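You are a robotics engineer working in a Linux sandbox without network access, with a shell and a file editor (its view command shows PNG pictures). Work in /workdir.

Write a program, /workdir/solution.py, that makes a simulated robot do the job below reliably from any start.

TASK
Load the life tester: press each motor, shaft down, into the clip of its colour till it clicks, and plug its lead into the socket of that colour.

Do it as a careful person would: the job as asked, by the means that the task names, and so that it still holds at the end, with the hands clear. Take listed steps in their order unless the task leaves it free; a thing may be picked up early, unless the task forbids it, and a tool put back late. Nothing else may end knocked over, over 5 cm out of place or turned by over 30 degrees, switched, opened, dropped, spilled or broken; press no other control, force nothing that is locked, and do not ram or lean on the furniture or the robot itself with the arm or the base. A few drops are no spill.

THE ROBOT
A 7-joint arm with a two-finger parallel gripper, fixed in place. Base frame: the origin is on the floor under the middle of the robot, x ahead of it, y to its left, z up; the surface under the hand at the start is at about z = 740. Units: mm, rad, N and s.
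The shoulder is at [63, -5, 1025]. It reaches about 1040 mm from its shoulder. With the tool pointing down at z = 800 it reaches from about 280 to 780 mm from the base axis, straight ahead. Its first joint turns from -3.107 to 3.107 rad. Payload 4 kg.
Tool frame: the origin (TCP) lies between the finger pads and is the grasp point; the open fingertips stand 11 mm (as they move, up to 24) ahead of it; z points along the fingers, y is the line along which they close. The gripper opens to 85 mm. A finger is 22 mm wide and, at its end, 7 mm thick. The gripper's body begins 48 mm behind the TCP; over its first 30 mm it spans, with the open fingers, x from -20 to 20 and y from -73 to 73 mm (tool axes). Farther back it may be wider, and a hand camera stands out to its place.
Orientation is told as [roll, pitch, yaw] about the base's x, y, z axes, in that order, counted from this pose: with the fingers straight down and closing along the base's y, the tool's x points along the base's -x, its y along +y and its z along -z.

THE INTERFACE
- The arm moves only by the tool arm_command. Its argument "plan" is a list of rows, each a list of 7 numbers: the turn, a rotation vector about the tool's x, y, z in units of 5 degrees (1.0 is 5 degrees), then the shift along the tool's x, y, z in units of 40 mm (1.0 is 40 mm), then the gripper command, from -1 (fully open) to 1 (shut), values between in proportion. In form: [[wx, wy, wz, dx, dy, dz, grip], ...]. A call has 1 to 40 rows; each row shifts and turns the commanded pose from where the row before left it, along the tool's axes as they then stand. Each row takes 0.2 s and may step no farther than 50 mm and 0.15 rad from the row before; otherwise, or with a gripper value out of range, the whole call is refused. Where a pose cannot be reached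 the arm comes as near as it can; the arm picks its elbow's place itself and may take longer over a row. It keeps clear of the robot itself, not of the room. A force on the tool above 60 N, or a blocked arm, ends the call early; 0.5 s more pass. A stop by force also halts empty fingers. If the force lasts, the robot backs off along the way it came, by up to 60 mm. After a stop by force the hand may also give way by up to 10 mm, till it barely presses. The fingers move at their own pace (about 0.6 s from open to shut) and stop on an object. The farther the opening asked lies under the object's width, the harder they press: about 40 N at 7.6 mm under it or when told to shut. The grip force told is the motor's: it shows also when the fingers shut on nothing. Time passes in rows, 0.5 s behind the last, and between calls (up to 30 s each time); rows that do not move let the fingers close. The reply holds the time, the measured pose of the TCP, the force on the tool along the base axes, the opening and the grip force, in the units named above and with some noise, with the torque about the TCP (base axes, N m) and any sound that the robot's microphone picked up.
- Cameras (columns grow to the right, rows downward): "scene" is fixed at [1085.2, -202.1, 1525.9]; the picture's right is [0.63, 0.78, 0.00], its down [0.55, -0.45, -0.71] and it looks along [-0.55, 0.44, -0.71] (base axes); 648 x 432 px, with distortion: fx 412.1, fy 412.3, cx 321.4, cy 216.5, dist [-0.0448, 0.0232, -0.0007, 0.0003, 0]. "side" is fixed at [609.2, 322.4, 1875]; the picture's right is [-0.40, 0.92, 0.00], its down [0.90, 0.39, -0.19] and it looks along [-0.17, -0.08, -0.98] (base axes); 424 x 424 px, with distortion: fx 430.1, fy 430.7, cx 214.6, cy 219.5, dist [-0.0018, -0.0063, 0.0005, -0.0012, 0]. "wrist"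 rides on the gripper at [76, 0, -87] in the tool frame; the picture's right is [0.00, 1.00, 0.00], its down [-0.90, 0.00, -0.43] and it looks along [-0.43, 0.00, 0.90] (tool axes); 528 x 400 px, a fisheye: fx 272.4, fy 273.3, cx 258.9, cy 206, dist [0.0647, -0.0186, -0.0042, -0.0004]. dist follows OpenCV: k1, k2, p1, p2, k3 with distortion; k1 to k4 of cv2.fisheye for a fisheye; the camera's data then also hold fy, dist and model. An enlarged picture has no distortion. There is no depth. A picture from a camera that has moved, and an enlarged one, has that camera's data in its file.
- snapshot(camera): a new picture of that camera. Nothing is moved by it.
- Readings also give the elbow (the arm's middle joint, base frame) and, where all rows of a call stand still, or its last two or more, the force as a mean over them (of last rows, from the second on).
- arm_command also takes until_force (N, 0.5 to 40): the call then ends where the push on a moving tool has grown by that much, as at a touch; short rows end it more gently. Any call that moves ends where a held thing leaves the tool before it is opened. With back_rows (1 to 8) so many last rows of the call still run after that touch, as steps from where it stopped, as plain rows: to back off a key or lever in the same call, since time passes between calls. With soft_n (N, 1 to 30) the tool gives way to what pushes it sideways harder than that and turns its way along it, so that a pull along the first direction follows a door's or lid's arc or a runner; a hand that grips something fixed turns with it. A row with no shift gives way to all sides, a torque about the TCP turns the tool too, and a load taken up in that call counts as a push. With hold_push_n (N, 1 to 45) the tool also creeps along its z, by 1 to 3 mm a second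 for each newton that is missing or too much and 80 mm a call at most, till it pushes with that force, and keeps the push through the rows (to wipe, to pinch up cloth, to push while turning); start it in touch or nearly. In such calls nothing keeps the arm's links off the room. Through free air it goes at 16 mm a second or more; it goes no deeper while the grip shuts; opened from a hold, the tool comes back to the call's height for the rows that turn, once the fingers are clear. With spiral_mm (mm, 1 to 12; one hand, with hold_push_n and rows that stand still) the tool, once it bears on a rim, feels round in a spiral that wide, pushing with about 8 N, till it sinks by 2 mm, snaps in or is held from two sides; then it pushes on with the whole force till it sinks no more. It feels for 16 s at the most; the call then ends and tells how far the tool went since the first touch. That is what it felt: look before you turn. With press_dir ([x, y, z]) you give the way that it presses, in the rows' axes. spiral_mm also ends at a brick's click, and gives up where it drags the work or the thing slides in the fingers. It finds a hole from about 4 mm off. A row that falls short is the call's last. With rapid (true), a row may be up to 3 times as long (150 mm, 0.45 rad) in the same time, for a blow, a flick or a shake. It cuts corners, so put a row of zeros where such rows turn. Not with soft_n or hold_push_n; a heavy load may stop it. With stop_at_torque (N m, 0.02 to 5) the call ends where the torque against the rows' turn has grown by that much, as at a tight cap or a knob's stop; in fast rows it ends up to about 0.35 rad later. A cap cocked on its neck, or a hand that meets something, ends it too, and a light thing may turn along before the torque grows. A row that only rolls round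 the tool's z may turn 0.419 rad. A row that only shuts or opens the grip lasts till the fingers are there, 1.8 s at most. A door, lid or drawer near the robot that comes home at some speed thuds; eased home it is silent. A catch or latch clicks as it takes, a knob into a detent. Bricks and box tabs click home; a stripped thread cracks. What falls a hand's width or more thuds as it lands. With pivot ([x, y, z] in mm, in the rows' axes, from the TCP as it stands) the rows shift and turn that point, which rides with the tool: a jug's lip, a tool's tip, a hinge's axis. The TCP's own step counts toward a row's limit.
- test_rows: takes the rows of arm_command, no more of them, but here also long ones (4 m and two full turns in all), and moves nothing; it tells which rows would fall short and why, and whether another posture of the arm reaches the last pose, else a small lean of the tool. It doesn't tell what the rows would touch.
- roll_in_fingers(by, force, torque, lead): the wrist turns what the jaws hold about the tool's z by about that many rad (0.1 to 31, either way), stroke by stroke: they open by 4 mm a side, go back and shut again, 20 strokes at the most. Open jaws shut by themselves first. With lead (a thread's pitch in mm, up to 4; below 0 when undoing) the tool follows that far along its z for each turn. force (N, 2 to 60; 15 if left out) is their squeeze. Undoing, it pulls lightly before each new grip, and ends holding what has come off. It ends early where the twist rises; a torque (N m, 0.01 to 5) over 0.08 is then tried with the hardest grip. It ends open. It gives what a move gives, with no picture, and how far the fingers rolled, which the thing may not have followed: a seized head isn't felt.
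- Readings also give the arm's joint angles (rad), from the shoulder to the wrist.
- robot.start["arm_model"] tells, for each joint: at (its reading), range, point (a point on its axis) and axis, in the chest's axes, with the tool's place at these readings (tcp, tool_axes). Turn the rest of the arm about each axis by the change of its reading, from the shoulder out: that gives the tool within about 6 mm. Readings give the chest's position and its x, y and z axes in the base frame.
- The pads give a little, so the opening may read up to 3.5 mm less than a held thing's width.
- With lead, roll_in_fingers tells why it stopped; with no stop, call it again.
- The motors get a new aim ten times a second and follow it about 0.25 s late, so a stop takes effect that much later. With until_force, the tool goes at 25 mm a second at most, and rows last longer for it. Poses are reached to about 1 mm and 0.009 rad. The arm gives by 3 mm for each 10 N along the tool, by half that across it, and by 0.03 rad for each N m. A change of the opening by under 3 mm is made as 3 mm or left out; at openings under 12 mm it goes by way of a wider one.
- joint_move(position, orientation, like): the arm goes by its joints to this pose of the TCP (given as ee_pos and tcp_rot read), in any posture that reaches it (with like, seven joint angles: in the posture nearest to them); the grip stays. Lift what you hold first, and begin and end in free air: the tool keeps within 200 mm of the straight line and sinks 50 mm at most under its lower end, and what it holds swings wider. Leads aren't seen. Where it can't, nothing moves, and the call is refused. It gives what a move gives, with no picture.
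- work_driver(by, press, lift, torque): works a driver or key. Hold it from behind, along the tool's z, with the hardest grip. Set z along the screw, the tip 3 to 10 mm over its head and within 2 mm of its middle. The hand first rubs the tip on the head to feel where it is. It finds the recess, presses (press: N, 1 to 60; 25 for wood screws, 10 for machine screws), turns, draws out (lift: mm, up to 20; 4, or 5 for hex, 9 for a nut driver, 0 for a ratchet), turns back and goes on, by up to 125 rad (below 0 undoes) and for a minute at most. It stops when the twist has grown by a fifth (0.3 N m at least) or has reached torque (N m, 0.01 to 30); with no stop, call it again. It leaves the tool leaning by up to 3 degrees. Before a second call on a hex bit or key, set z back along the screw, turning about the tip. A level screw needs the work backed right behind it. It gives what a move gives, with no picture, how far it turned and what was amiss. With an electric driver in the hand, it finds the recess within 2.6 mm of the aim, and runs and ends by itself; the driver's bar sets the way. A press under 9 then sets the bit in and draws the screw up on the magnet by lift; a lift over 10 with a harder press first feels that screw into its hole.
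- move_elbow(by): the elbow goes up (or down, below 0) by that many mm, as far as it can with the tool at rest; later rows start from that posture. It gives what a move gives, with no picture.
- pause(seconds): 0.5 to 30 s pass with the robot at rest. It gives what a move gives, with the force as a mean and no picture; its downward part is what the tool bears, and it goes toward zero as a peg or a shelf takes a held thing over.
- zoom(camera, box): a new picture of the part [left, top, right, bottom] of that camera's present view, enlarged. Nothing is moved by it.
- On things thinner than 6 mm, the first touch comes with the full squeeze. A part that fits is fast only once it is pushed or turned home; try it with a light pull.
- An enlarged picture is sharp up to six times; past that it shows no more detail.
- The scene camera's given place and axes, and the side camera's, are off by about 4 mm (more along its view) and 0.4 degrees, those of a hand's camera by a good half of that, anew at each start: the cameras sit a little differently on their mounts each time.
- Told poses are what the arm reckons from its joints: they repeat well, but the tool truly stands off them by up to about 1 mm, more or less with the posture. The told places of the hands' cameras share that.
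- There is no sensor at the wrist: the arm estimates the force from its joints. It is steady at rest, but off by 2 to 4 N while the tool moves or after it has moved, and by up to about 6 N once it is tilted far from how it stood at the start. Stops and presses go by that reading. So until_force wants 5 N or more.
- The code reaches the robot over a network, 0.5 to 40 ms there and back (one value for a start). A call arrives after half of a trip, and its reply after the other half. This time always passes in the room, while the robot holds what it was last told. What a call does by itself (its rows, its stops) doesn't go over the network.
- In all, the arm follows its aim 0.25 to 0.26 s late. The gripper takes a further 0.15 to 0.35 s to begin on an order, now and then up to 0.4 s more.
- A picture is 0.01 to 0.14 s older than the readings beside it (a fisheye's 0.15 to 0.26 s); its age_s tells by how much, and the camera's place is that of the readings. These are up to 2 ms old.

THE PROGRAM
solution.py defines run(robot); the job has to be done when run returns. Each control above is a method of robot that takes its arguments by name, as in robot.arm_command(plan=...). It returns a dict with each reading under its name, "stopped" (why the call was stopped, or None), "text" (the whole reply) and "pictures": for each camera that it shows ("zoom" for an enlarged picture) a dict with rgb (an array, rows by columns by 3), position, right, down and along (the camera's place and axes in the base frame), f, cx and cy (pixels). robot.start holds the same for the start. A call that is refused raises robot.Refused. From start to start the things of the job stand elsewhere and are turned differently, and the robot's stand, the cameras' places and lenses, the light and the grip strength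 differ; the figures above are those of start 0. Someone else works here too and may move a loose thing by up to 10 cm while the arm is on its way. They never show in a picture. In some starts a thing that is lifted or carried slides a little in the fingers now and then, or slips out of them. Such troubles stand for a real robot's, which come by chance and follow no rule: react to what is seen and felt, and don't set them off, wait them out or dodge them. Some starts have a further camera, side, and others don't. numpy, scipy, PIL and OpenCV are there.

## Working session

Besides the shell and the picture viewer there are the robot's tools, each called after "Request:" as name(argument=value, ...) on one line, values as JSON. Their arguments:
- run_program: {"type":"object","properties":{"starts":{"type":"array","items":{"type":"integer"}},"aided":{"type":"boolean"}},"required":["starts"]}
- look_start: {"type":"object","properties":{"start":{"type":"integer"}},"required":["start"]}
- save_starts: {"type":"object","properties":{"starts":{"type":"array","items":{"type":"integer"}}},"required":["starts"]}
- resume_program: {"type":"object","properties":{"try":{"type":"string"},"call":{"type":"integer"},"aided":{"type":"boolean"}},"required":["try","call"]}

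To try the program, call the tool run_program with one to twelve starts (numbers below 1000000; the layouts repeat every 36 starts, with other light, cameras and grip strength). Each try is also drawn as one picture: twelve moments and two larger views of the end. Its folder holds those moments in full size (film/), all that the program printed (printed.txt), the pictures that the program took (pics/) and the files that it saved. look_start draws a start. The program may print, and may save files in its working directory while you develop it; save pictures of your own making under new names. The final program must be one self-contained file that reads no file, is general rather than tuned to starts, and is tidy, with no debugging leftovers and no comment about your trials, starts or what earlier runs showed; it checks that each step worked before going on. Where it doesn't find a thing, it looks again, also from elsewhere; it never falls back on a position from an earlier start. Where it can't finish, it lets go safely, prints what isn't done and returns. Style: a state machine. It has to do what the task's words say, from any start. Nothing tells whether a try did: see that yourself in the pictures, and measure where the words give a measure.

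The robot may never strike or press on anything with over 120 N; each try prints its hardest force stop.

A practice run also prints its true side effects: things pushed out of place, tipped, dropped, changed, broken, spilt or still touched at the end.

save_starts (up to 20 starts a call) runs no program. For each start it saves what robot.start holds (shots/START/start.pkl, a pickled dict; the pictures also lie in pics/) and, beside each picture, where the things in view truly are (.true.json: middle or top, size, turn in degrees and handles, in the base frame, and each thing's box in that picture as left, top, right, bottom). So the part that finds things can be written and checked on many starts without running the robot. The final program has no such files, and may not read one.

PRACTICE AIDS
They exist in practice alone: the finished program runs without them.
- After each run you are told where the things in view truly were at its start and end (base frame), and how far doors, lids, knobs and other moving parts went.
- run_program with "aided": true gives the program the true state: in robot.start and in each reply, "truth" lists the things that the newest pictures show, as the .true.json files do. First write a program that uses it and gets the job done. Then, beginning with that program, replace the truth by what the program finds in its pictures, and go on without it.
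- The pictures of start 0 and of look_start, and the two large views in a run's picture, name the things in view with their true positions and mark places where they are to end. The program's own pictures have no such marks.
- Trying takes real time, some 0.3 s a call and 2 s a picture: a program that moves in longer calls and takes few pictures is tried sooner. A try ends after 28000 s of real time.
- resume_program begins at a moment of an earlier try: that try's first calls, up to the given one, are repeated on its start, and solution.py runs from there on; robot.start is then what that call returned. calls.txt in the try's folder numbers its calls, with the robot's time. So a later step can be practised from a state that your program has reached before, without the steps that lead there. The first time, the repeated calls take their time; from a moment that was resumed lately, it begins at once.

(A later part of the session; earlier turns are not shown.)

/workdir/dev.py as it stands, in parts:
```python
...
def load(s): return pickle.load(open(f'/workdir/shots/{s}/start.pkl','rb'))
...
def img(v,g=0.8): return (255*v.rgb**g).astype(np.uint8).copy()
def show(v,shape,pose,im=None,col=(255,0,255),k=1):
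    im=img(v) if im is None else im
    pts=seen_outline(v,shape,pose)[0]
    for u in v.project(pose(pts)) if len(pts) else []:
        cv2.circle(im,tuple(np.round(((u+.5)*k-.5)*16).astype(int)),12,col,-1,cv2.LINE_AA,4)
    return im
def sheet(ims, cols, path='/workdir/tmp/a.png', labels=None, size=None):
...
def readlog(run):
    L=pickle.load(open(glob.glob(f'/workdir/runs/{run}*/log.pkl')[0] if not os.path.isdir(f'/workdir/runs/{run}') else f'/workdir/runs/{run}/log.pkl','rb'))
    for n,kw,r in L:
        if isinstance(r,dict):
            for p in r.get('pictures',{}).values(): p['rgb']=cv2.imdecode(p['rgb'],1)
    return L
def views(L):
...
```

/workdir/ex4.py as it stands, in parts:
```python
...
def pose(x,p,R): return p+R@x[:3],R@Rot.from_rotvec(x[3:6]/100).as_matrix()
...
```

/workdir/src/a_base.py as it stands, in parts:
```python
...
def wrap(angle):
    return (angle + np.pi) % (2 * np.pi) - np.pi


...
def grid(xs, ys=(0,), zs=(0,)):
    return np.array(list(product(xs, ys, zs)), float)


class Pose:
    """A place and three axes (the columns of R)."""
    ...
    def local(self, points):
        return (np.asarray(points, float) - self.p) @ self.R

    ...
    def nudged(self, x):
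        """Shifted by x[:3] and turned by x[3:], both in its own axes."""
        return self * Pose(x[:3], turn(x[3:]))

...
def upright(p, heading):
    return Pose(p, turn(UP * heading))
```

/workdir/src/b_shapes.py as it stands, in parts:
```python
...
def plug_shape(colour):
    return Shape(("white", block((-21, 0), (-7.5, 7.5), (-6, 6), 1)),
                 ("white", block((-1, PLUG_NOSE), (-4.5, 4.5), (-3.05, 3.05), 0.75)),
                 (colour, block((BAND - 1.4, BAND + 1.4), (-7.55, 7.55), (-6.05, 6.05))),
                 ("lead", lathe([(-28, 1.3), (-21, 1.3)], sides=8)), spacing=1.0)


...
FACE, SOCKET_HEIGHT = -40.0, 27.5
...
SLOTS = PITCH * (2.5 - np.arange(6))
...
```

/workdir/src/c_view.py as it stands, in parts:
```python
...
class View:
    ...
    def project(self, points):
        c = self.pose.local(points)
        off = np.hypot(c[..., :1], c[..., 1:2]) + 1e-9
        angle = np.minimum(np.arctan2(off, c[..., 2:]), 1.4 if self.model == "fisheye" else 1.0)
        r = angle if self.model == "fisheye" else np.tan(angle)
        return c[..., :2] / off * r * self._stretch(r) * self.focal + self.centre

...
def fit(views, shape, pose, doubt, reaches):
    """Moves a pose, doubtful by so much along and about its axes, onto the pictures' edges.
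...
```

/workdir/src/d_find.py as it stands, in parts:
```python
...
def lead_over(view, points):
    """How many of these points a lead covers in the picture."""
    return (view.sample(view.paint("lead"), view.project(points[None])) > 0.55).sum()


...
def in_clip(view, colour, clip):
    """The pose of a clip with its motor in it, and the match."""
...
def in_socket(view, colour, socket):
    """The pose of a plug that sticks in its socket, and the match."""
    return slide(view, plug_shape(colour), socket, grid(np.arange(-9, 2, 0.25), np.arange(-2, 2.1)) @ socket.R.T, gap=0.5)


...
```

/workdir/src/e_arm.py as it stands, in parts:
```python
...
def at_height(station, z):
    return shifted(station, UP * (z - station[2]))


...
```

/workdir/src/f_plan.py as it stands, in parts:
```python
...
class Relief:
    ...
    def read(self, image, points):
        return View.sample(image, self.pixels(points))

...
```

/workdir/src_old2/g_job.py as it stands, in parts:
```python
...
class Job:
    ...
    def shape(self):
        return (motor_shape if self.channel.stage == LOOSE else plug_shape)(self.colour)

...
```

```bash
cd /workdir && cat src/f_plan.py; cat t40.py; cat dev.py
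```

```text
# ---------------------------------------------------------------- the bench

class Tester:
    """The tester's pose, and where along it the clip and the socket of each colour are."""

    def __init__(self, pose, clips, sockets):
        self.pose, self.clips, self.sockets = pose, clips, sockets

    def clip(self, colour):
        return self.pose.nudged([0, self.clips[colour], 0, 0, 0, 0])

    def socket(self, colour):
        return self.pose.nudged([FACE, self.sockets[colour], SOCKET_HEIGHT - RIM_HEIGHT, 0, 0, 0])

    def seated(self, colour):
        return self.clip(colour) * stood(CAP_HOME)

    def in_lane(self, colour, points):
        """Which points lie on the strip before a clip where its lead is to be laid."""
        x, y, _ = np.moveaxis(self.clip(colour).local(points), -1, 0)
        return (-225 < x) & (x < FACE) & (np.abs(y) < 55)

    def distance(self, points):
        """How far from its case these points lie, seen from above; below 0 over it."""
        (x, y, _), local = CASE, self.pose.local(points)
        return np.maximum(np.abs(local[..., 0] - np.mean(x)) - np.ptp(x) / 2, np.abs(local[..., 1]) - y[1])

    def on_bench(self, point, margin):
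        return (np.abs(self.pose.local(point)[:2]) < (370, 620)).all() and self.distance(point) > margin

    @property
    def parts(self):
        return [self.pose(block(*CASE))] + [self.clip(colour)(CLIP) for colour in COLOURS]


class Relief:
    """How high things stand over the bench round the tester, as the pictures last showed it."""

    CELL, SIZE, CORNER = 2.0, (380, 640), (-400, -640, -RIM_HEIGHT)
    FOOT, PLUG, RACK, MOTOR, BIN = 6, 13, 21, 26, 85

    def __init__(self, tester):
        self.tester, self.frame = tester, tester.pose.nudged([*self.CORNER, 0, 0, 0])
        self.cells = self.frame(self.CELL * grid(*map(range, self.SIZE))).reshape(*self.SIZE, 3)
        self.heights, self.leads = np.zeros(self.SIZE), np.zeros(self.SIZE, np.float32)
        self.layers = []

    def pixels(self, points):
        return self.frame.local(points)[..., 1::-1] / self.CELL

    def read(self, image, points):
        return View.sample(image, self.pixels(points))

    def footprint(self, corners):
        mask = np.zeros(self.SIZE, np.uint8)
        return cv2.fillConvexPoly(mask, cv2.convexHull((16 * self.pixels(corners)).astype(np.int32)), 1, shift=4) > 0

    def note(self, view):
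        def wide(mask, size):
            return cv2.morphologyEx(np.uint8(mask), cv2.MORPH_OPEN, view.disc(size))

        corners = self.pixels(view.at_height(grid((0, view.size[0]), (0, view.size[1]))[:, :2], BENCH))
        low, high = (np.clip(end, 0, self.SIZE[::-1]).astype(int) for end in (corners.min(0), corners.max(0)))
        if (high <= low).any():
            return
        window = np.s_[low[1]:high[1], low[0]:high[0]]
        cells = self.cells[window]
        hidden = cv2.dilate(view.mask_of(self.tester.parts) | view.hand_mask, view.disc(5))
        white, bright = view.paint("white") > 0.5, np.max([view.paint(colour) for colour in HUES], 0) > 0.5
        kinds = {self.FOOT: wide(view.paint("black") > 0.6, 5), self.PLUG: wide(white, 6), self.RACK: wide(white, 20),
                 self.MOTOR: wide(bright, 4.5), self.BIN: wide(bright, 28)}
        heights = [height * view.sample(mask & (hidden == 0), view.project(cells + UP * min(height - 2, 20)))
                   for height, mask in kinds.items()]
        seen = view.shows(cells) & (view.sample(hidden, view.project(cells)) == 0)
        self.heights[window][seen] = np.max(heights, 0)[seen]
        self.leads[window][seen] = view.sample(view.paint("lead"), view.project(cells + UP * 3))[seen] > 0.4

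    def prepare(self, own, motors, seated):
        """Works out the distances to all that stands about, but for the thing with the corners `own`."""
        heights = self.heights.copy()
        for corners in motors:
            heights[self.footprint(corners)] = self.MOTOR
        heights[self.footprint(own)] = 0
        for corners in self.tester.parts + seated:
            mask = self.footprint(corners)
            heights[mask] = np.maximum(heights[mask], round(corners[:, 2].max() - BENCH))
        self.layers = []
        for height in np.unique(heights)[1:]:
            outside, inside = (cv2.distanceTransform(np.uint8(mask), cv2.DIST_L2, 3)
                               for mask in (heights < height, heights >= height))
            self.layers.append((height, (outside - inside - np.sign(outside - inside) / 2) * self.CELL))

    def clearance(self, stations, opening):
        """How much room the hand has at each station; room below it counts double."""
        stations = np.array(stations)
        points = hand_points(opening) @ axes_at(stations).transpose(0, 2, 1) + stations[:, None, :3]
        pixels, z = self.pixels(points), points[..., 2] - BENCH
        gaps = [np.maximum(View.sample(distances, pixels), 2 * (z - height)).min(1) for height, distances in self.layers]
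        return np.min(gaps + [2 * z.min(1) + 2], 0)

    def room(self, points):
        """The distance from each of a table of points to the nearest thing."""
        return self.read(self.layers[0][1], points)

    def lead_side(self, motor):
        """To which side a lying motor's lead bends from the cap: from -1 (right) to 1 (left)."""
        left, right = (self.read(self.leads, motor(grid(np.arange(-34, 27, 2), side * np.arange(9, 28, 2)))[None]).sum()
                       for side in (1, -1))
        return np.clip((left - right) / 20, -1, 1)

    def leads_under(self, stations, opening, width):
        """About how many mm of lead lie under the fingertips as they close at each station."""
        sweep = grid(np.arange(-11, 11.1, 2), np.r_[-opening / 2 - 6:-width / 2:2, opening / 2 + 6:width / 2:-2], [fingertip(width) - 2])
        stations = np.array(stations)
        return 1.3 * self.read(self.leads, sweep @ axes_at(stations).transpose(0, 2, 1) + stations[:, None, :3]).sum(1)


# ---------------------------------------------------------------- planning

# A grip names where the pads' ends reach to along a thing, how far they go past its axis, and the tool's angles to it.
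Grip = namedtuple("Grip", "width opening along bite skew roll tilt")
Plan = namedtuple("Plan", "cost grip path posture")
ROOM = 2.0
# An opening in which a flat plug has room but can't roll, and one in which it just can.
CAGE, WIDE_CAGE = 16.8, 20.2
# All grips that will do for moving a thing, with their costs.
TILTS = (0, -0.4, 0.4, -0.75, 0.75, -1.05, 1.05)
MOTOR_GRIPS = [(2.5 * abs(skew) + 3 * abs(roll) + abs(tilt) + 0.05 * abs(along - 25) + 0.03 * (38 - opening),
                Grip(2 * MOTOR_RADIUS, opening + 14 * abs(skew), along, 6, skew + side, roll, tilt))
               for skew, side, roll, tilt, along, opening
               in product((0, -0.5, 0.5, -1, 1), (0, np.pi), (0, -0.25, 0.25), TILTS, (19, 25, 33), (38, 32))]
PLUG_GRIPS = [(abs(tilt) + 2 * abs(skew) + 0.05 * abs(along) + 0.05 * (27 - opening),
               Grip(PLUG_WIDTH, opening + 10 * skew ** 2, along, 3, skew + side, 0, tilt))
              for side, skew, tilt, along, opening
              in product((0, np.pi), (0, -0.4, 0.4, -0.8, 0.8), TILTS, (0, -10, 12), (27, 21))]


def grasp_at(thing, grip):
    """The station for this grip on a lying thing, or None where the bench is in the way."""
    frame = Rot.from_euler("ZY", [thing.heading, -np.arcsin(thing.R[2, 0])]).as_matrix()
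    R, untilted = (frame @ axes_at([0, 0, 0, grip.skew, grip.roll, tilt]) for tilt in (grip.tilt, 0))
    ahead, down = untilted[:, 0] * np.sign(np.cos(grip.skew)), untilted[:, 2]
    tip = np.array([(x, 0, fingertip(grip.width) + z) for x, z in PAD_TIP]) @ R.T
    place = thing([grip.along, 0, 0]) - ahead * (tip @ ahead).max() + down * (grip.bite - (tip @ down).max())
    lowest = min((hand_points(width) @ R[2]).min() for width in (grip.width, grip.opening)) + place[2]
    back = max(BENCH + 2.4 - lowest, 0) / -down[2]
    return station_of(Pose(place - back * down, R), thing.heading + grip.skew) if grip.bite - back > 0.5 else None


def on_cap(clip, height, grip, heading):
    """The station for a grip on the cap of a motor that stands so high."""
    return station_with(clip.p + UP * (height - grip.along), (heading, 0, grip.tilt), [0, 0, fingertip(grip.width)])


def approach(grasp):
    return [at_height(grasp, TRAVEL_HEIGHT + 40 * abs(np.sin(grasp[5]))), grasp]


def windings(start, heading):
    """The ways to turn from one heading to another, by at most about two thirds of a turn."""
    short = wrap(heading - start)
    return [start + by for by in (short, short - np.sign(short) * 2 * np.pi) if abs(by) < 4.4]


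def pads_reach(held, width):
    """How far along a held thing the pads reach."""
    points = held.local(pads_shape(width).edges[0])
    return points[np.abs(points[:, 2]) < 24, 0].max(initial=-np.inf)


def shaft_down(held, heading):
    """The tool's angles that stand a held motor on its shaft."""
    return heading, 0, np.arctan2(-held.R[0, 0], held.R[2, 0])


def nose_level(held, heading):
    """The tool's angles that hold a plug level, with the camera behind it."""
    return heading, 0, np.arctan2(-held.R[2, 0], -held.R[0, 0])


class Planner:
    """Chooses grips and paths that keep clear of things and within the arm's reach."""

    def __init__(self, joints, tester, relief):
        self.joints, self.tester, self.relief = joints, tester, relief

    def grasps(self, thing, grips, failed):
        """Of these grips, those that have room: each with its cost and station, the cheapest first."""
        options = [(cost, grip, grasp_at(thing, grip)) for cost, grip in grips]
        options = [option for option in options if option[2] is not None]
        rated = []
        for opening in {grip.opening for _, grip, _ in options}:
            costs, some, stations = zip(*(option for option in options if option[1].opening == opening))
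            rooms = self.relief.clearance(stations, opening)
            leads = self.relief.leads_under(stations, opening, some[0].width)
            rated += [(cost + 0.3 * max(7 - room, 0) + 0.03 * lead + 2 * failed[grip[2:]], grip, station)
                      for cost, grip, station, room, lead in zip(costs, some, stations, rooms, leads) if room > ROOM]
        return sorted(rated, key=lambda option: option[0])

    def best(self, options):
        """The cheapest of these (cost, grip, path) that the arm can follow."""
        options = sorted((option for option in options if self.joints.spans(option[2])), key=lambda option: option[0])[:120]
        for k in range(0, len(options), 40):
            spare, postures = self.joints.rate([path for _, _, path in options[k:k + 40]])
            plans = [Plan(cost + 6 * max(0.35 - left, 0), grip, path, posture)
                     for (cost, grip, path), left, posture in zip(options[k:], spare, postures) if left > SPARE]
            if plans:
                return min(plans, key=lambda plan: plan.cost)
        return None

    def carry_height(self, place):
        """A height at which the hanging plug clears what may lie on the way from or to a place."""
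        return BENCH + (350 if self.tester.pose.local(place)[0] > -120 else 290)

    def pick_up(self, grasps):
        """The best way to take a motor by one of these grasps and to lift it till its plug hangs free."""
        options = []
        for (cost, grip, grasp), lean in product(grasps, (1, 0)):
            inward = -0.2 * ramp(np.linalg.norm(grasp[:2]), 600, 950) * grasp[:3] * [1, 1, 0]
            free = at_height(shifted(grasp, inward), BENCH + 270) * [1, 1, 1, 1, lean, lean]
            path = [*approach(grasp), shifted(grasp, UP * 70), free, at_height(free, self.carry_height(grasp[:3]) + 10)]
            options.append((cost + 0.3 * (1 - lean), grip, path))
        return self.best(options)

    def to_clip(self, colour, grip, held, side):
        """Lays the plug flat before the tester, then swings the motor upright over its clip, best leaning to that side."""
        clip, options = self.tester.clip(colour), []
        for lean in (-1.3, -1.05, -0.8, 0.8, 1.05, 1.3):
            laying, standing = (clip.heading, 0, 0), shaft_down(held, clip.heading + lean - np.sign(lean) * np.pi)
            stops = [(-200, self.carry_height(clip.p) - clip.p[2], laying), (-200, 155, laying), (-100, 75, laying),
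                     (-30, 75, standing), (0, 52, standing), (0, CAP_LOOSE, standing)]
            path = [station_with(clip([x, 0.0006 * x * self.tester.clips[colour], z]), angles, held.p) for x, z, angles in stops]
            options.append((1.5 * abs(abs(lean) - 1.05) + max(-np.sign(lean) * side, 0), grip, path))
        rooms = self.relief.clearance([path[-1] for _, _, path in options], grip.opening)
        return self.best([option for option, room in zip(options, rooms) if room > ROOM + 1])

    def by_the_cap(self, motor, tilt, failed):
        grips = [(2 * abs(tilt - 0.72) + 0.03 * (38 - opening), Grip(2 * MOTOR_RADIUS, opening, 16, 8.8, 0, 0, tilt))
                 for opening in (38, 32)]
        return self.pick_up(self.grasps(motor, grips, failed))

    def stand_motor(self, colour, motor, failed, done_side):
        """The two legs that bring a motor to its clip, where a bend of its lead has to face the front."""
        side = 0.8 * done_side - 3 * self.relief.lead_side(motor)
        dbg('lead side', round(float(self.relief.lead_side(motor)), 2), done_side)  #dbg
        takes = filter(None, (self.by_the_cap(motor, tilt, failed) for tilt in (0.55, 0.72, 0.88)))
        legs = [(take, self.to_clip(colour, take.grip, pose_at(take.path[1]).inverse() * motor, side)) for take in takes]
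        return min((pair for pair in legs if pair[1]), key=lambda pair: pair[0].cost + pair[1].cost, default=None)

    def turn_motor(self, colour, stroke):
        """Takes a standing motor from above, with its lead between the fingers, and turns it by a stroke."""
        clip, options = self.tester.clip(colour), []
        for tilt, side in product((0, 0.15, 0.3), (0, np.pi)):
            grip = Grip(2 * MOTOR_RADIUS, 36, 12, 0, side, 0, tilt * np.cos(side))
            start, end = (on_cap(clip, CAP_LOOSE, grip, clip.heading + side + by) for by in (-stroke / 2, stroke / 2))
            options.append((4 * tilt + 0.2 * side, grip, [*approach(start), end]))
        return self.best(options)

    def free_places(self, near, waiting):
        """Level poses on the bench that leave room for a motor and its lead, with their costs."""
        places = self.tester.pose(grid(np.arange(-190, 70, 30), np.arange(-440, 441, 40), [MOTOR_RADIUS - RIM_HEIGHT]))
        poses = [upright(p, heading_of(p) + side) for p in places for side in (-2.0, -1.5, 1.5, 2.0)
                 if 400 < np.linalg.norm(p[:2]) < 640]
        around, behind = (np.array([pose(strip) for pose in poses])
                          for strip in (grid((-30, 0, 30), (-20, 0, 20)), grid(np.arange(-190, -40, 20), (-10, 10))))
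        rooms = np.minimum(self.relief.room(around).min(1), self.tester.distance(around).min(1) - 25)
        leads = cv2.blur(self.relief.leads, (13, 13))
        costs = (0.1 * np.maximum(35 - rooms, 0) + 0.06 * np.maximum(15 - self.relief.room(behind).min(1), 0)
                 + 3 * self.relief.read(leads, around).sum(1) + self.relief.read(leads, behind).sum(1)
                 + 0.002 * np.linalg.norm(around[:, 4] - near, axis=1)
                 + 0.05 * np.maximum(-270 - self.tester.pose.local(behind)[..., 0].min(1), 0)
                 + 1.5 * np.any([self.tester.in_lane(other, around) for other in waiting] + [around[..., 2] < 0], (0, 2)))
        good = (k for k in np.argsort(costs)[:20] if self.by_the_cap(poses[k], 0.72, Counter()))
        return [(costs[k], poses[k]) for k in list(islice(good, 6)) or np.argsort(costs)[:6]]

    def shift(self, thing, grips, failed, waiting, facing, stops):
        """The two legs that take a thing in any way and lay its motor down in the open, with the lead drawn out.

        The thing is to face so far from the motor's heading, and comes down by these stops: along that heading, and in height.
        """
        grasps = self.grasps(thing, grips, failed)
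        take = self.pick_up([next(o for o in grasps if o[1][4:] == angles) for angles in {grip[4:] for _, grip, _ in grasps}])
        if not take:
            return None
        held, options = pose_at(take.path[1]).local(thing.p), []
        for (cost, place), lean in product(self.free_places(thing.p, waiting), (1, 0)):
            angles = np.array([place.heading + facing + take.grip.skew, *take.path[1][4:]])
            path = [station_with(place([x, 0, z - MOTOR_RADIUS]), angles * [1, share, share], held)
                    for (x, z), share in zip([(stops[0][0], self.carry_height(place.p) - BENCH), *stops], (lean, lean, 1, 1))]
            options.append((cost + 0.3 * (1 - lean), take.grip, path))
        put = self.best(options)
        return put and (take, put)

    def shift_motor(self, motor, failed, waiting):
        return self.shift(motor, MOTOR_GRIPS, failed, waiting, 0, [(-130, 200), (0, 24), (0, MOTOR_RADIUS)])

    def hoist_motor(self, plug, failed):
        return self.shift(plug, PLUG_GRIPS, failed, [], np.pi, [(-20, 240), (-190, 30), (-190, 8)])

    def drawn_clear(self, grasp, lift):
        """A station so far over the grasp on a plug, and well off the tester's face."""
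        return shifted(grasp, UP * lift - self.tester.pose.R[:, 0] * max(50 - self.tester.distance(grasp[:3]), 0))

    def insert_plug(self, colour, plug, failed, loop_side):
        """Takes a plug from above and turns it toward its socket, best with its lead looping to that side."""
        socket, options = self.tester.socket(colour), []
        grips = [(2 * abs(tilt) + 0.05 * (27 - opening), Grip(PLUG_WIDTH, opening, -5, 3.2, np.pi, 0, tilt))
                 for tilt in (0, -0.2, -0.4) for opening in (27, 21)]
        for cost, grip, grasp in self.grasps(plug, grips, failed):
            held = pose_at(grasp).inverse() * plug
            for heading in windings(grasp[3], socket.heading + np.pi):
                ends = [station_with(socket([x, 0, z]), nose_level(held, heading), held.p)
                        for x, z in ((-55, 8), (-18, 0), (0, 0))]
                price = 0.3 * abs(heading - grasp[3]) + 1.2 * ((heading - grasp[3]) * loop_side < -1)
                clear = self.drawn_clear(grasp, 30)
                options.append((cost + price, grip, [*approach(grasp), clear, (clear + ends[0]) / 2, *ends]))
        return self.best(options)

    def roll_in(self, plug, grip, other_way):
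        """How to get a rolled plug flat between the pads: how it then lies, and the stations for that.

        The upper pad of a leaning hand comes down on it and tips it over its edge; then the hand rights itself round it.
        """
        left, upper = level(plug.heading + np.pi / 2), plug.R[:, 1] * np.sign(plug.R[2, 1])
        slant = np.arctan2(upper @ left, upper[2])
        sides = np.copysign(1, slant) * np.array([1, -1] if abs(slant) < 0.3 else [1])
        for lean, side in product((0.42, 0.25), sides[::-1] if other_way else sides):
            way, tipped = side * left, side * slant
            pivot = plug.p * [1, 1, 0] + UP * BENCH + way * (5.3 * np.cos(tipped) - 7.2 * np.sin(tipped))
            flat = upright(pivot - 1.5 * way + UP * PLUG_HEIGHT / 2, plug.heading)
            end = grasp_at(flat, grip)
            edge = pose_at(end).local(pivot + way * (WIDE_CAGE / 2 - 1.5) + UP * 3)
            first, last = (15.2 * np.sin(angle - 0.25) for angle in (tipped, max(tipped, 1.07 - lean)))
            stroke = [station_with(pivot + way * x + UP * z, end[3:] - [0, side * lean, 0], edge)
                      for x, z in ((first, 32), (first, 12.7 - 0.15 * abs(first)), (last, 11.7))] + [end]
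            if self.relief.clearance(stroke, WIDE_CAGE).min() > 0:
                return flat, stroke
        return None, None

    def shift_plug(self, colour, plug, failed):
        """Takes a plug in any way and lays it down level in the open before its socket."""
        options, places = [], self.tester.socket(colour)(grid((-110, -85), (0, -25, 25)))
        place = places[self.relief.room(places[None]).clip(0, 35).argmax()]
        for cost, grip, grasp in self.grasps(plug, PLUG_GRIPS, failed)[:30]:
            held, clear = pose_at(grasp).local(plug([-10, 0, 0])), self.drawn_clear(grasp, max(25, BENCH + 60 - grasp[2]))
            for heading in windings(grasp[3], self.tester.pose.heading + np.pi + grip.skew):
                end = station_with([*place[:2], BENCH + 9], (heading, 0, grip.tilt), held)
                over, room = at_height(end, clear[2]), self.relief.clearance([end], grip.opening)[0]
                price = 0.3 * abs(heading - grasp[3]) + 0.5 * max(ROOM - room, 0)
                options.append((cost + price, grip, [*approach(grasp), clear, (clear + over) / 2, over, end]))
        return self.best(options)
import pickle,glob,numpy as np,re
np.set_printoptions(precision=1,suppress=True,linewidth=200)
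for d in sorted(glob.glob('runs/03[789]_start*')+glob.glob('runs/040_start*')):
    T=open(d+'/log.txt').read().split('\n')
    m=re.search(r"tester \[\(array\(.*?\), ([-\d.]+),",'\n'.join(T)); yaw=round(np.degrees(float(m[1]))/45)*45
    for i,t in enumerate(T):
        m=re.match(r'\[(\d+)\] truth \[\(\[(.*)\], ([-\d.]+)\)\] \d',t)
        if m:
            off=(float(m[3])-yaw)%180-90; z=float(m[2].split(',')[2])
            if abs(off)>=1 or z!=767:
                j=max(k for k in range(i) if '> insert_plug' in T[k] or '> retake' in T[k])
                print(d[5:],m[1],m[2],off,'|',' ; '.join(re.sub(r'^\[\d+\] *','',x)[:60] for x in T[j:i] if re.search('entered|reach|insert s',x))[:330])
import pickle, glob, os, sys, json, time
from PIL import Image
for _f in sorted(glob.glob('/workdir/src/[a-y]_*.py')): exec(compile(open(_f).read(),_f,'exec'))
np.set_printoptions(precision=2,suppress=True,linewidth=200)
LAY=list(range(16))+[52]+list(range(17,36))
def load(s): return pickle.load(open(f'/workdir/shots/{s}/start.pkl','rb'))
def tool_of(r): return Pose(r['ee_pos'],Rot.from_euler('xyz',r['tcp_rot']).as_matrix()@np.diag([-1.,1,-1]))
def img(v,g=0.8): return (255*v.rgb**g).astype(np.uint8).copy()
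def show(v,shape,pose,im=None,col=(255,0,255),k=1):
    im=img(v) if im is None else im
    pts=seen_outline(v,shape,pose)[0]
    for u in v.project(pose(pts)) if len(pts) else []:
        cv2.circle(im,tuple(np.round(((u+.5)*k-.5)*16).astype(int)),12,col,-1,cv2.LINE_AA,4)
    return im
def sheet(ims, cols, path='/workdir/tmp/a.png', labels=None, size=None):
    if size: ims=[cv2.resize(i,(size,int(size*i.shape[0]/i.shape[1])),interpolation=cv2.INTER_AREA) for i in ims]
    h=max(i.shape[0] for i in ims); w=max(i.shape[1] for i in ims)
    rows=(len(ims)+cols-1)//cols
    out=np.zeros((rows*h,cols*w,3),np.uint8)
    for k,i in enumerate(ims):
        r,c=divmod(k,cols); out[r*h:r*h+i.shape[0],c*w:c*w+i.shape[1]]=i
        if labels is not None:
            for col,t in (((0,0,0),3),((255,255,0),1)): cv2.putText(out,str(labels[k]),(c*w+3,r*h+14),cv2.FONT_HERSHEY_SIMPLEX,0.45,col,t,cv2.LINE_AA)
    Image.fromarray(out).save(path)
def readlog(run):
    L=pickle.load(open(glob.glob(f'/workdir/runs/{run}*/log.pkl')[0] if not os.path.isdir(f'/workdir/runs/{run}') else f'/workdir/runs/{run}/log.pkl','rb'))
    for n,kw,r in L:
        if isinstance(r,dict):
            for p in r.get('pictures',{}).values(): p['rgb']=cv2.imdecode(p['rgb'],1)
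    return L
def views(L):
    st=L[0][2]; T=tool_in(st); cam=camera_place(View(st['pictures']['wrist'],T(CAMERA)),T); out=[]; tint=None
    for k,(n,kw,r) in enumerate(L):
        if not isinstance(r,dict): continue
        if 'ee_pos' in r: last=r
        if n=='zoom' and kw['camera']=='wrist':
            tint=tint_of(r['pictures']['zoom']) if tint is None else tint
            T=tool_in(last); v=View(r['pictures']['zoom'],T(cam),T,last['width'],tint); v.k=k; v.truth=r.get('truth'); out.append(v)
    return out
def dbg(*a): pass
def keep(*a): pass
def pics(run,ks,cols=4,size=420,g=0.8):
    L=readlog(run); ims=[];labs=[]
    for k in ks:
        while k<len(L) and not (isinstance(L[k][2],dict) and 'zoom' in L[k][2].get('pictures',{})): k+=1
        if k<len(L): ims.append((255*(L[k][2]['pictures']['zoom']['rgb']/255)**g).astype(np.uint8)); labs.append(f'{run} {k}')
    sheet(ims,cols,labels=labs,size=size)
def plugdata():
    D=pickle.load(open('/workdir/tmp/plugdata.pkl','rb'))
    for o in D:
        def mk(d=o['view']):
            v=View.__new__(View); v.__dict__.update(d); v.rgb=np.float32(d['rgb8']/255); v.pose=Pose(*d['pose']); v.tool=Pose(*d['tool']); v.maps={}; return v
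        o['mk']=mk
    return D
```

```bash
cd /workdir && cat src/z_log.py && python t40.py && grep -n "insert socket" runs/039_start33/log.txt | head -3; grep -n "tester\|sockets" runs/039_start33/log.txt | head
```

```text
import pickle as _pk, traceback as _tb
_LOG=[]; _TXT=[]
np.set_printoptions(precision=1,suppress=True,linewidth=250,legacy='1.25')
_KEEP=[]; _FORCED=set()
FORCING={}
def keep(*a): _KEEP.append((len(_LOG)-1,*a))
def FORCE(what,ch):
    if ch.colour in FORCING.get(what,()) and (what,ch.colour) not in _FORCED: _FORCED.add((what,ch.colour)); dbg('FORCED',what); return True
def dbg(*a): _TXT.append(f'[{len(_LOG)-1}] '+' '.join(str(x) for x in a))
class _Spy:
    def __init__(s,r): s.r=r; s.start=r.start; s.Refused=r.Refused; _LOG.append(('start',{},_strip(r.start)))
    def __getattr__(s,name):
        def call(**kw):
            try: out=getattr(s.r,name)(**kw)
            except s.r.Refused as e:
                _LOG.append((name,kw,'REFUSED '+str(e))); dbg('REFUSED',name,str(e)[:150]); raise
            _LOG.append((name,kw,_strip(out)))
            ex=[l for l in out.get('text','').split('\n') if l.startswith(('heard','stopped')) or 'out of reach' in l]
            if ex: dbg('  !',' | '.join(ex).replace('; the commanded pose is now the measured one',' (=)')[:200])
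            return out
        return call
def _strip(r):
    r=dict(r)
    if 'pictures' in r: r['pictures']={k:dict(p,rgb=cv2.imencode('.png',np.asarray(p['rgb'],np.uint8))[1]) for k,p in r['pictures'].items()}
    return r
_run=run
def run(robot):
    s=_Spy(robot)
    try: _run(s)
    except Exception: dbg(_tb.format_exc()); print('CRASH',_tb.format_exc()[-300:])
    finally:
        _pk.dump(_LOG,open('log.pkl','wb')); _pk.dump(_KEEP,open('keep.pkl','wb')); open('log.txt','w').write('\n'.join(_TXT)+'\n')
        print('calls',len(_LOG),'setbacks',[t.split('SETBACK ')[1] for t in _TXT if 'SETBACK' in t][:12])
def TRUTH(name):
    for n,kw,r in _LOG[::-1]:
        if isinstance(r,dict) and r.get('truth'):
            return [(t['centre'],t.get('yaw')) for t in r['truth'] if t['name'].startswith(name)]
037_start14 307 553.0, -232.0, 767.0 4.0 | reach -2.1 ; insert socket [-1.   0.2 -0.4] 0.99 lead False ; entered [ 2.4 -0.4 -0.6] [-0.4 -1.  -0.3] ; entered [ 2.4 -0.4 -0.6] [-0.4 -1.  -0.3]
037_start14 455 552.0, -46.0, 767.0 4.0 | reach -4.6 ; insert socket [-0.3  0.3 -0.2] 0.67 lead True ; entered [ 2.4 -0.2  0.1] [-1.4  0.5  1.1] ; entered [ 2.4 -0.2  0.1] [-1.4  0.5  1.1]
037_start14 507 552.0, -45.0, 767.0 2.0 | 
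037_start20 389 552.0, -281.0, 766.0 -2.0 | reach -4.4 ; insert socket [ 0.   0.9 -0.2] 0.84 lead True ; entered [ 2.8 -0.2  0.2] [ 0.7  0.2 -0.5] ; entered [ 2.8 -0.2  0.2] [ 0.7  0.2 -0.5]
038_start25 386 552.0, -58.0, 767.0 5.0 | reach -6.0 ; insert socket [ 0.6 -0.  -0.2] 0.82 lead False ; entered [-0.9 -1.7 -1.6] [-2.2  0.6 -0.9] ; entered [ 5.6 -0.5  0.2] [-1.2  2.3  0.2]
039_start29 437 552.0, -45.0, 768.0 -1.0 | reach -4.6 ; insert socket [ 0.1  0.6 -0.1] 0.99 lead False ; entered [ 2.3  0.3 -0. ] [-0.8 -0.1 -0.2] ; entered [ 2.3  0.3 -0. ] [-0.8 -0.1 -0.2]
039_start31 504 503.0, -169.0, 768.0 -2.0 | reach -4.6 ; insert socket [-0.3  0.8 -0.3] 0.84 lead True ; entered [ 1.  -0.4  0.1] [ 1.2 -2.8  2.9] ; entered [ 3.5 -0.2  0.2] [-2.1 -0.3  2.2]
039_start33 442 553.0, -298.0, 767.0 5.0 | reach -4.9 ; insert socket [-0.3  0.4 -0.2] 0.99 lead False ; entered [ 2.7 -0.1 -0.1] [-1.   0.4 -2.6] ; entered [ 2.7 -0.1 -0.1] [-1.   0.4 -2.6]
56:[101] insert socket [-0.6  0.1 -0.4] 0.98 lead False
109:[171] insert socket [-1.   0.1 -0.6] 0.83 lead False
184:[271] insert socket [-0.6  0.4 -0.4] 0.99 lead False
1:[0] > find_tester
2:[6] tester [(array([ 564.9, -353.5,  810.3]), -0.7875, 0.97), (array([ 566. , -353.4,  810.1]), -0.7872, 0.99)]
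3:[9] sockets [0 1 2 3 4 5] [0.7 0.8 0.7 0.8 0.8 0.6]
```

```bash
cd /workdir && cat > t41.py <<'E'
exec(open('dev.py').read())
rows=[];ims=[];labs=[]
for d in sorted(glob.glob('runs/03[789]_start*')+glob.glob('runs/040_start*')):
    T=open(d+'/log.txt').read().split('\n')
    m=re.findall(r"array\(\[(.*?)\]\), ([-\d.]+),",[t for t in T if '] tester' in t][-1])
    p=np.mean([[float(x) for x in a.split(',')] for a,_ in m],0); h=np.mean([float(b) for _,b in m]); pose=upright([*p[:2],810.5],h)
    yaw=round(np.degrees(h)/45)*45
    V={v.k:v for v in views(readlog(d[5:]))}
    for i,t in enumerate(T):
        m=re.match(r'\[(\d+)\] insert socket \[(.*?)\] ([\d.]+) lead (\w+)',t)
        if not m: continue
        v=V[int(m[1])]; off=np.array(m[2].split(),float)
        j=int(np.argmin([np.linalg.norm(pose([FACE,y,-43])-v.tool.p) for y in SLOTS]))
        s=pose.nudged([FACE,SLOTS[j],-43,0,0,0]); s=Pose(s(off),s.R)
        res=None
        for t2 in T[i+1:]:
            if 'insert socket' in t2 or 'SETBACK' in t2: break
            m2=re.match(r'\[(\d+)\] truth \[\(\[(.*)\], ([-\d.]+)\)\] \d',t2)
            if m2: res=(float(m2[3])-yaw)%180-90; break
            if '> choose' in t2: res='?'; break
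        c=[int(lead_over(v,s(grid([x],np.arange(-w,w+.1),np.arange(-z,z+.1))))) for x,w,z in ((-2,9,7),(-2,11,8),(-2,13,9),(-6,11,8))]
        rows.append((d[5:],int(m[1]),m[4],c,res))
        if (isinstance(res,float) and abs(res)>=2) :
            im=img(v)
            for u in v.project(s(grid([-2],(-9,9),(-7,7)))): cv2.circle(im,tuple(u.astype(int)),3,(0,255,0),-1)
            ims.append(im); labs.append(f'{d[5:]} {m[1]} {c} {res}')
pickle.dump(rows,open('tmp/ins.pkl','wb'))
print(len(rows))
for r in rows:
    if max(r[3])>3 or r[4] not in (0.0,'?'): print(r)
sheet(ims,4,labels=labs,size=420)
E
time python t41.py
```

```text
198
('037_start14', 301, 'False', [8, 8, 9, 8], 4.0)
('037_start14', 447, 'True', [29, 30, 32, 27], 4.0)
('037_start17', 623, 'True', [34, 38, 41, 28], 0.0)
('037_start17', 686, 'True', [20, 22, 25, 18], 0.0)
('037_start20', 381, 'True', [31, 33, 35, 39], -2.0)
('037_start20', 591, 'True', [33, 37, 39, 29], 0.0)
('038_start17', 855, 'True', [33, 36, 39, 39], 0.0)
('038_start21', 391, 'True', [30, 33, 36, 20], 0.0)
('038_start22', 464, 'True', [14, 15, 18, 9], 0.0)
('038_start23', 185, 'True', [66, 68, 69, 49], 0.0)
('038_start23', 629, 'True', [17, 20, 23, 8], 0.0)
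('038_start25', 378, 'False', [4, 5, 6, 3], 5.0)
('039_start29', 431, 'False', [0, 0, 0, 0], -1.0)
('039_start30', 125, 'False', [0, 0, 6, 0], None)
('039_start30', 132, 'False', [0, 5, 12, 0], '?')
('039_start31', 494, 'True', [27, 29, 31, 23], -2.0)
('039_start33', 436, 'False', [1, 1, 1, 1], 5.0)
('039_start34', 126, 'False', [2, 3, 4, 0], '?')
('040_start11', 435, 'False', [7, 9, 11, 1], 0.0)
('040_start2', 797, 'True', [32, 35, 37, 31], None)
('040_start2', 853, 'True', [53, 58, 63, 56], None)
('040_start2', 904, 'True', [27, 32, 36, 26], 0.0)
('040_start27', 512, 'True', [22, 24, 26, 12], 0.0)
('040_start3', 354, 'False', [5, 8, 11, 0], 0.0)
('040_start34', 128, 'False', [3, 4, 5, 0], '?')
real	0m30.359s
user	0m28.814s
sys	0m1.899s
```

View /workdir/tmp/a.png

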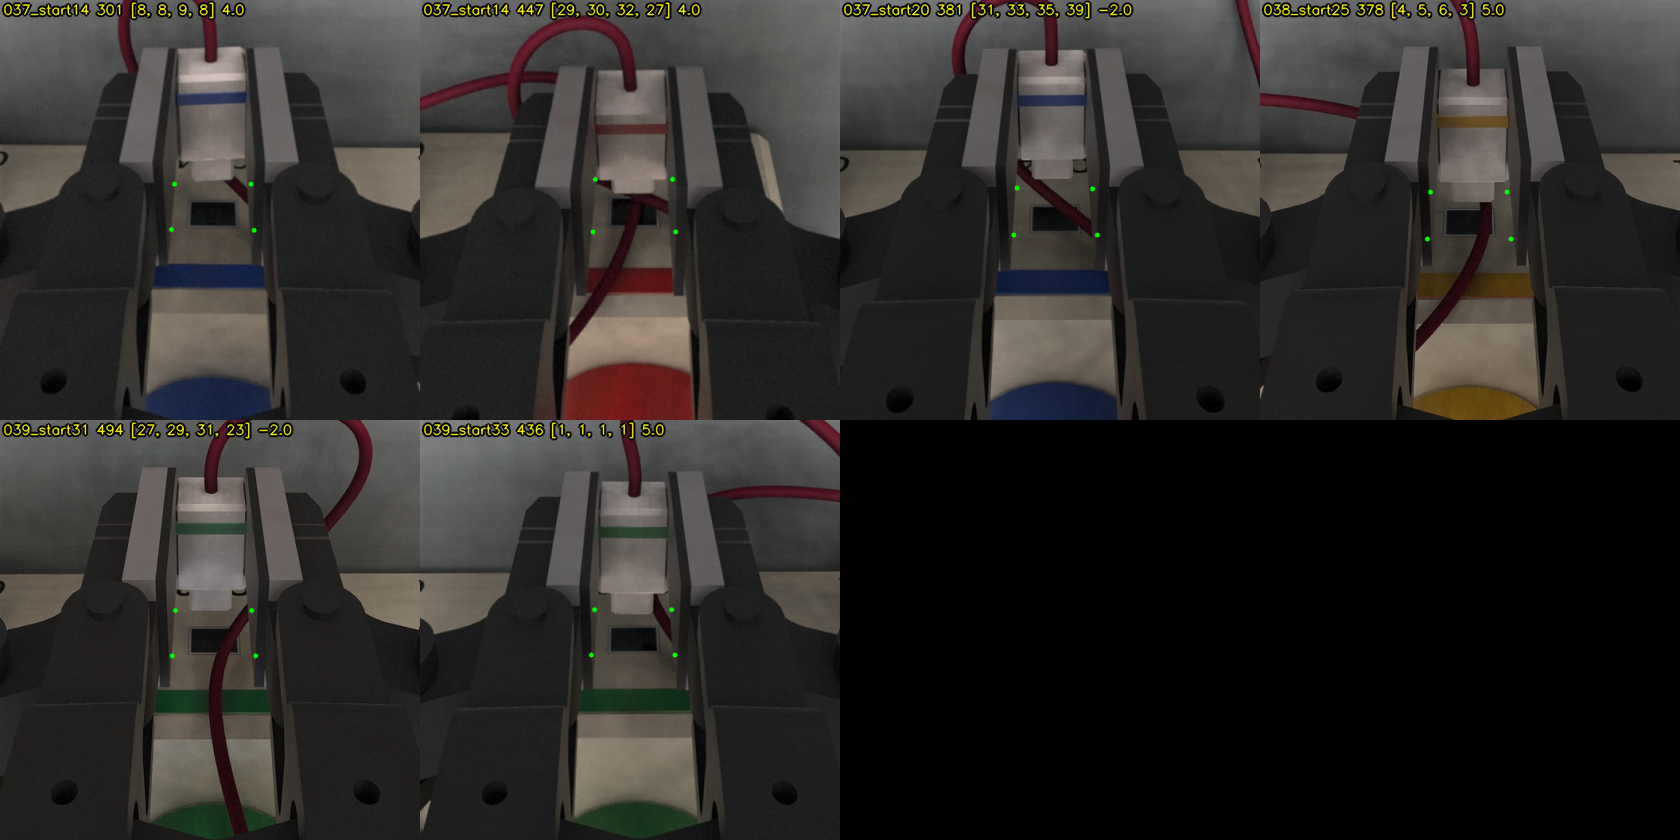

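```bash
cd /workdir && cat > t42.py <<'E'
exec(open('dev.py').read())
rows=pickle.load(open('tmp/ins.pkl','rb'))
ims=[];labs=[]
for run,k,flag,c,res in rows:
    if flag=='True':
        V=views(readlog(run)); a=[v for v in V if v.k==k][0]; b=[v for v in V if v.k>k][0]
        for v in (a,b):
            im=img(v,0.7); h,w=im.shape[:2]; ims.append(im[:int(h*.8),int(w*.15):int(w*.85)]); labs.append(f'{run[:3]}_{run[9:]} {v.k} {res}')
sheet(ims,10,labels=labs,size=200)
E
python t42.py
```

```text
(no output)
```

View /workdir/tmp/a.png

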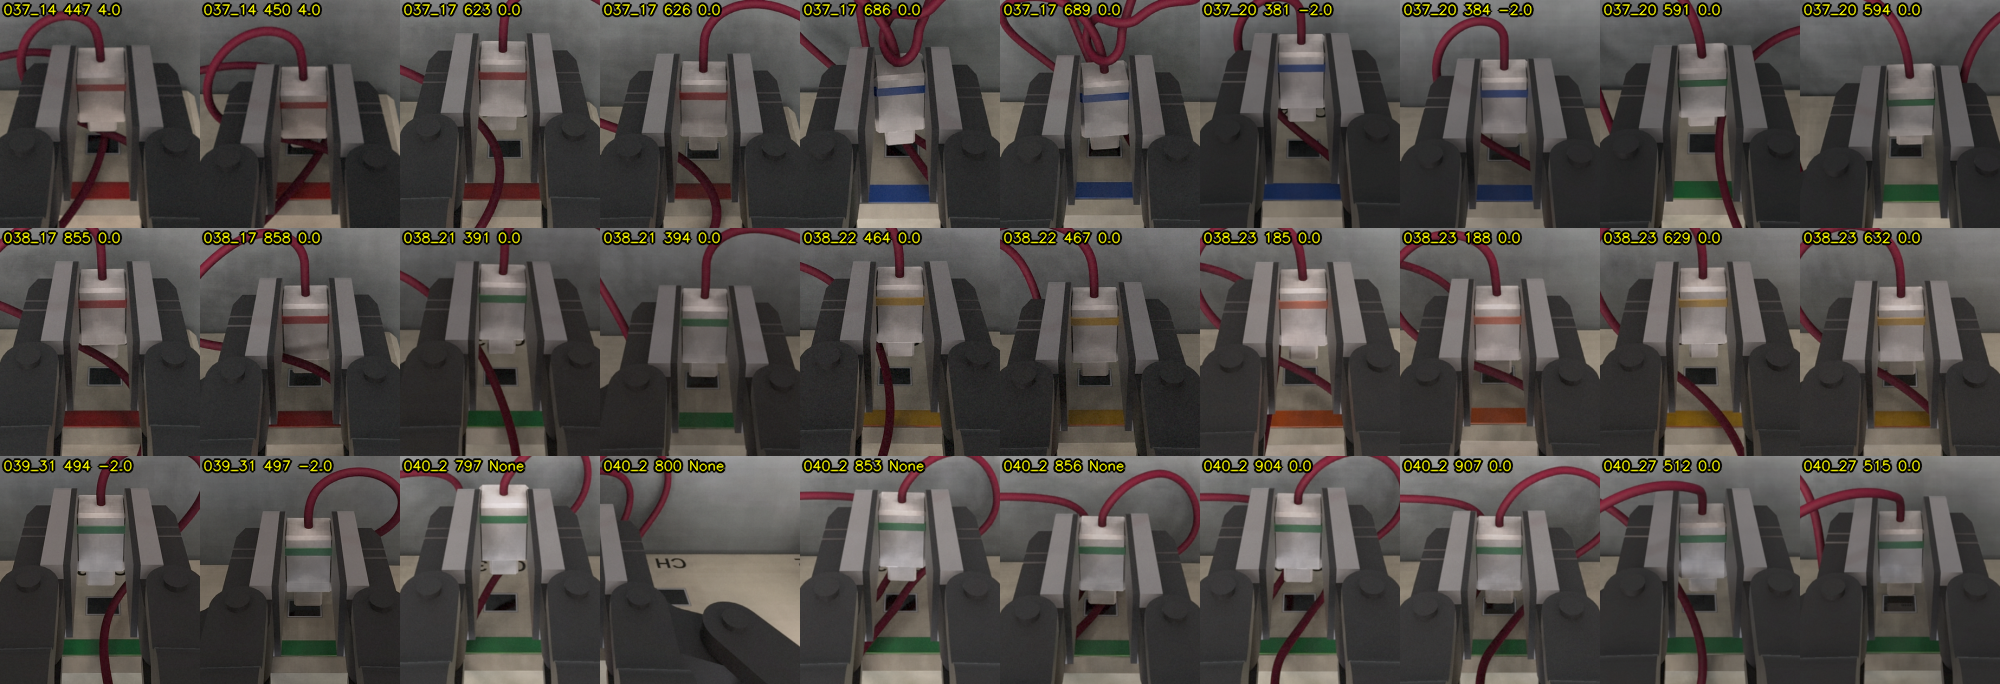

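```bash
cd /workdir && cat > t43.py <<'E'
exec(open('dev.py').read())
rows=[];ims=[];labs=[]
for d in sorted(glob.glob('runs/03[789]_start*')+glob.glob('runs/040_start*')):
    T=open(d+'/log.txt').read().split('\n')
    m=re.findall(r"array\(\[(.*?)\]\), ([-\d.]+),",[t for t in T if '] tester' in t][-1])
    p=np.mean([[float(x) for x in a.split(',')] for a,_ in m],0); h=np.mean([float(b) for _,b in m]); pose=upright([*p[:2],810.5],h)
    yaw=round(np.degrees(h)/45)*45
    L=readlog(d[5:]); V={v.k:v for v in views(L)}
    for i,t in enumerate(T):
        m=re.match(r'\[(\d+)\] seen (\w+) ([-\d.]+) ([-\d.]+) ([-\d.]+)',t)
        if not m: continue
        v=V[int(m[1])]; col=m[2]
        mid=v.at_height(v.size/2,767+25)
        j=int(np.argmin([np.linalg.norm(pose([FACE+10,y,-18])-mid) for y in SLOTS]))
        clip=pose.nudged([0,SLOTS[j],0,0,0,0]); s=pose.nudged([FACE,SLOTS[j],-43,0,0,0])
        seen,mm=in_clip(v,col,clip); s=Pose(s.p+seen.p-clip.p,s.R)
        plug,match=in_socket(v,col,s)
        f,share=fit([v],plug_shape(col),plug,(1,1,0.3,0.03,0.03,0.1),(1.5,1,0.6))
        tr=[x for x in (v.truth or []) if x['name'].startswith(col+'-')]
        ty=(tr[0]['yaw']-yaw)%180-90 if tr else None
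        rows.append((d[5:],v.k,col,round(float(-s.local(plug.p)[0]),1),round(match,2),round(float(-s.local(f.p)[0]),1),round(float(np.degrees(wrap(f.heading-s.heading))),1),round(share,2),ty))
        if abs(rows[-1][6])>1.5 or ty: im=show(v,plug_shape(col),f); c=v.project(plug([-8,0,0])).astype(int); ims.append(im[max(c[1]-110,0):c[1]+110,max(c[0]-110,0):c[0]+110]); labs.append(f'{d[5:8]}_{d[14:]} {rows[-1][6]} {ty}')
pickle.dump(rows,open('tmp/insp.pkl','wb'))
print(len(rows))
for r in rows:
    if abs(r[6])>1.2 or r[8] or r[3]>1.0: print(r)
z=np.array([r[5:7] for r in rows if r[8]==0]); print(z.mean(0),z.std(0),z.max(0))
sheet(ims,6,labels=labs,size=300)
E
time python t43.py
```

```text
198
('037_start14', 465, 'blue', 0.7, 0.56, 0.9, 4.0, 0.84, 4.0)
('037_start14', 474, 'red', 2.5, 0.65, 2.5, 4.1, 0.86, 4.0)
('037_start14', 477, 'red', 2.5, 0.65, 2.6, 4.0, 0.86, 4.0)
('037_start14', 480, 'red', 2.5, 0.66, 2.5, 4.1, 0.83, 4.0)
('037_start14', 511, 'red', 2.3, 0.65, 2.0, 1.8, 0.8, 2.0)
('037_start17', 1105, 'blue', 1.0, 0.51, 1.3, -4.0, 0.79, -4.0)
('037_start17', 1108, 'green', 1.3, 0.54, 1.0, 1.9, 0.7, 2.0)
('037_start20', 609, 'blue', 1.7, 0.7, 2.0, -1.8, 0.75, -2.0)
('038_start25', 478, 'yellow', 1.5, 0.58, 1.6, 4.7, 0.79, 5.0)
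('039_start27', 890, 'green', 1.3, 0.72, 0.8, -0.4, 0.75, 0.0)
('039_start29', 456, 'red', 1.0, 0.78, 1.3, -0.6, 0.81, -1.0)
('039_start30', 628, 'black', 1.2, 0.52, 1.5, 4.8, 0.72, None)
('039_start30', 637, 'green', 1.2, 0.73, 0.9, 0.4, 0.75, 0.0)
('039_start31', 642, 'green', 0.2, 0.56, 0.5, -2.1, 0.71, -2.0)
('039_start33', 534, 'green', 1.0, 0.55, 1.2, 4.4, 0.85, 5.0)
('039_start34', 711, 'orange', 1.5, 0.66, 1.3, -3.3, 0.75, -4.0)
('040_start2', 1028, 'blue', 0.3, 0.66, 0.1, -0.8, 0.77, -1.0)
('040_start27', 679, 'blue', 1.2, 0.74, 0.8, 0.3, 0.78, 1.0)
[0.26 0.01] [0.17 0.27] [0.9 0.6]
real	0m42.040s
user	0m40.667s
sys	0m1.923s
```

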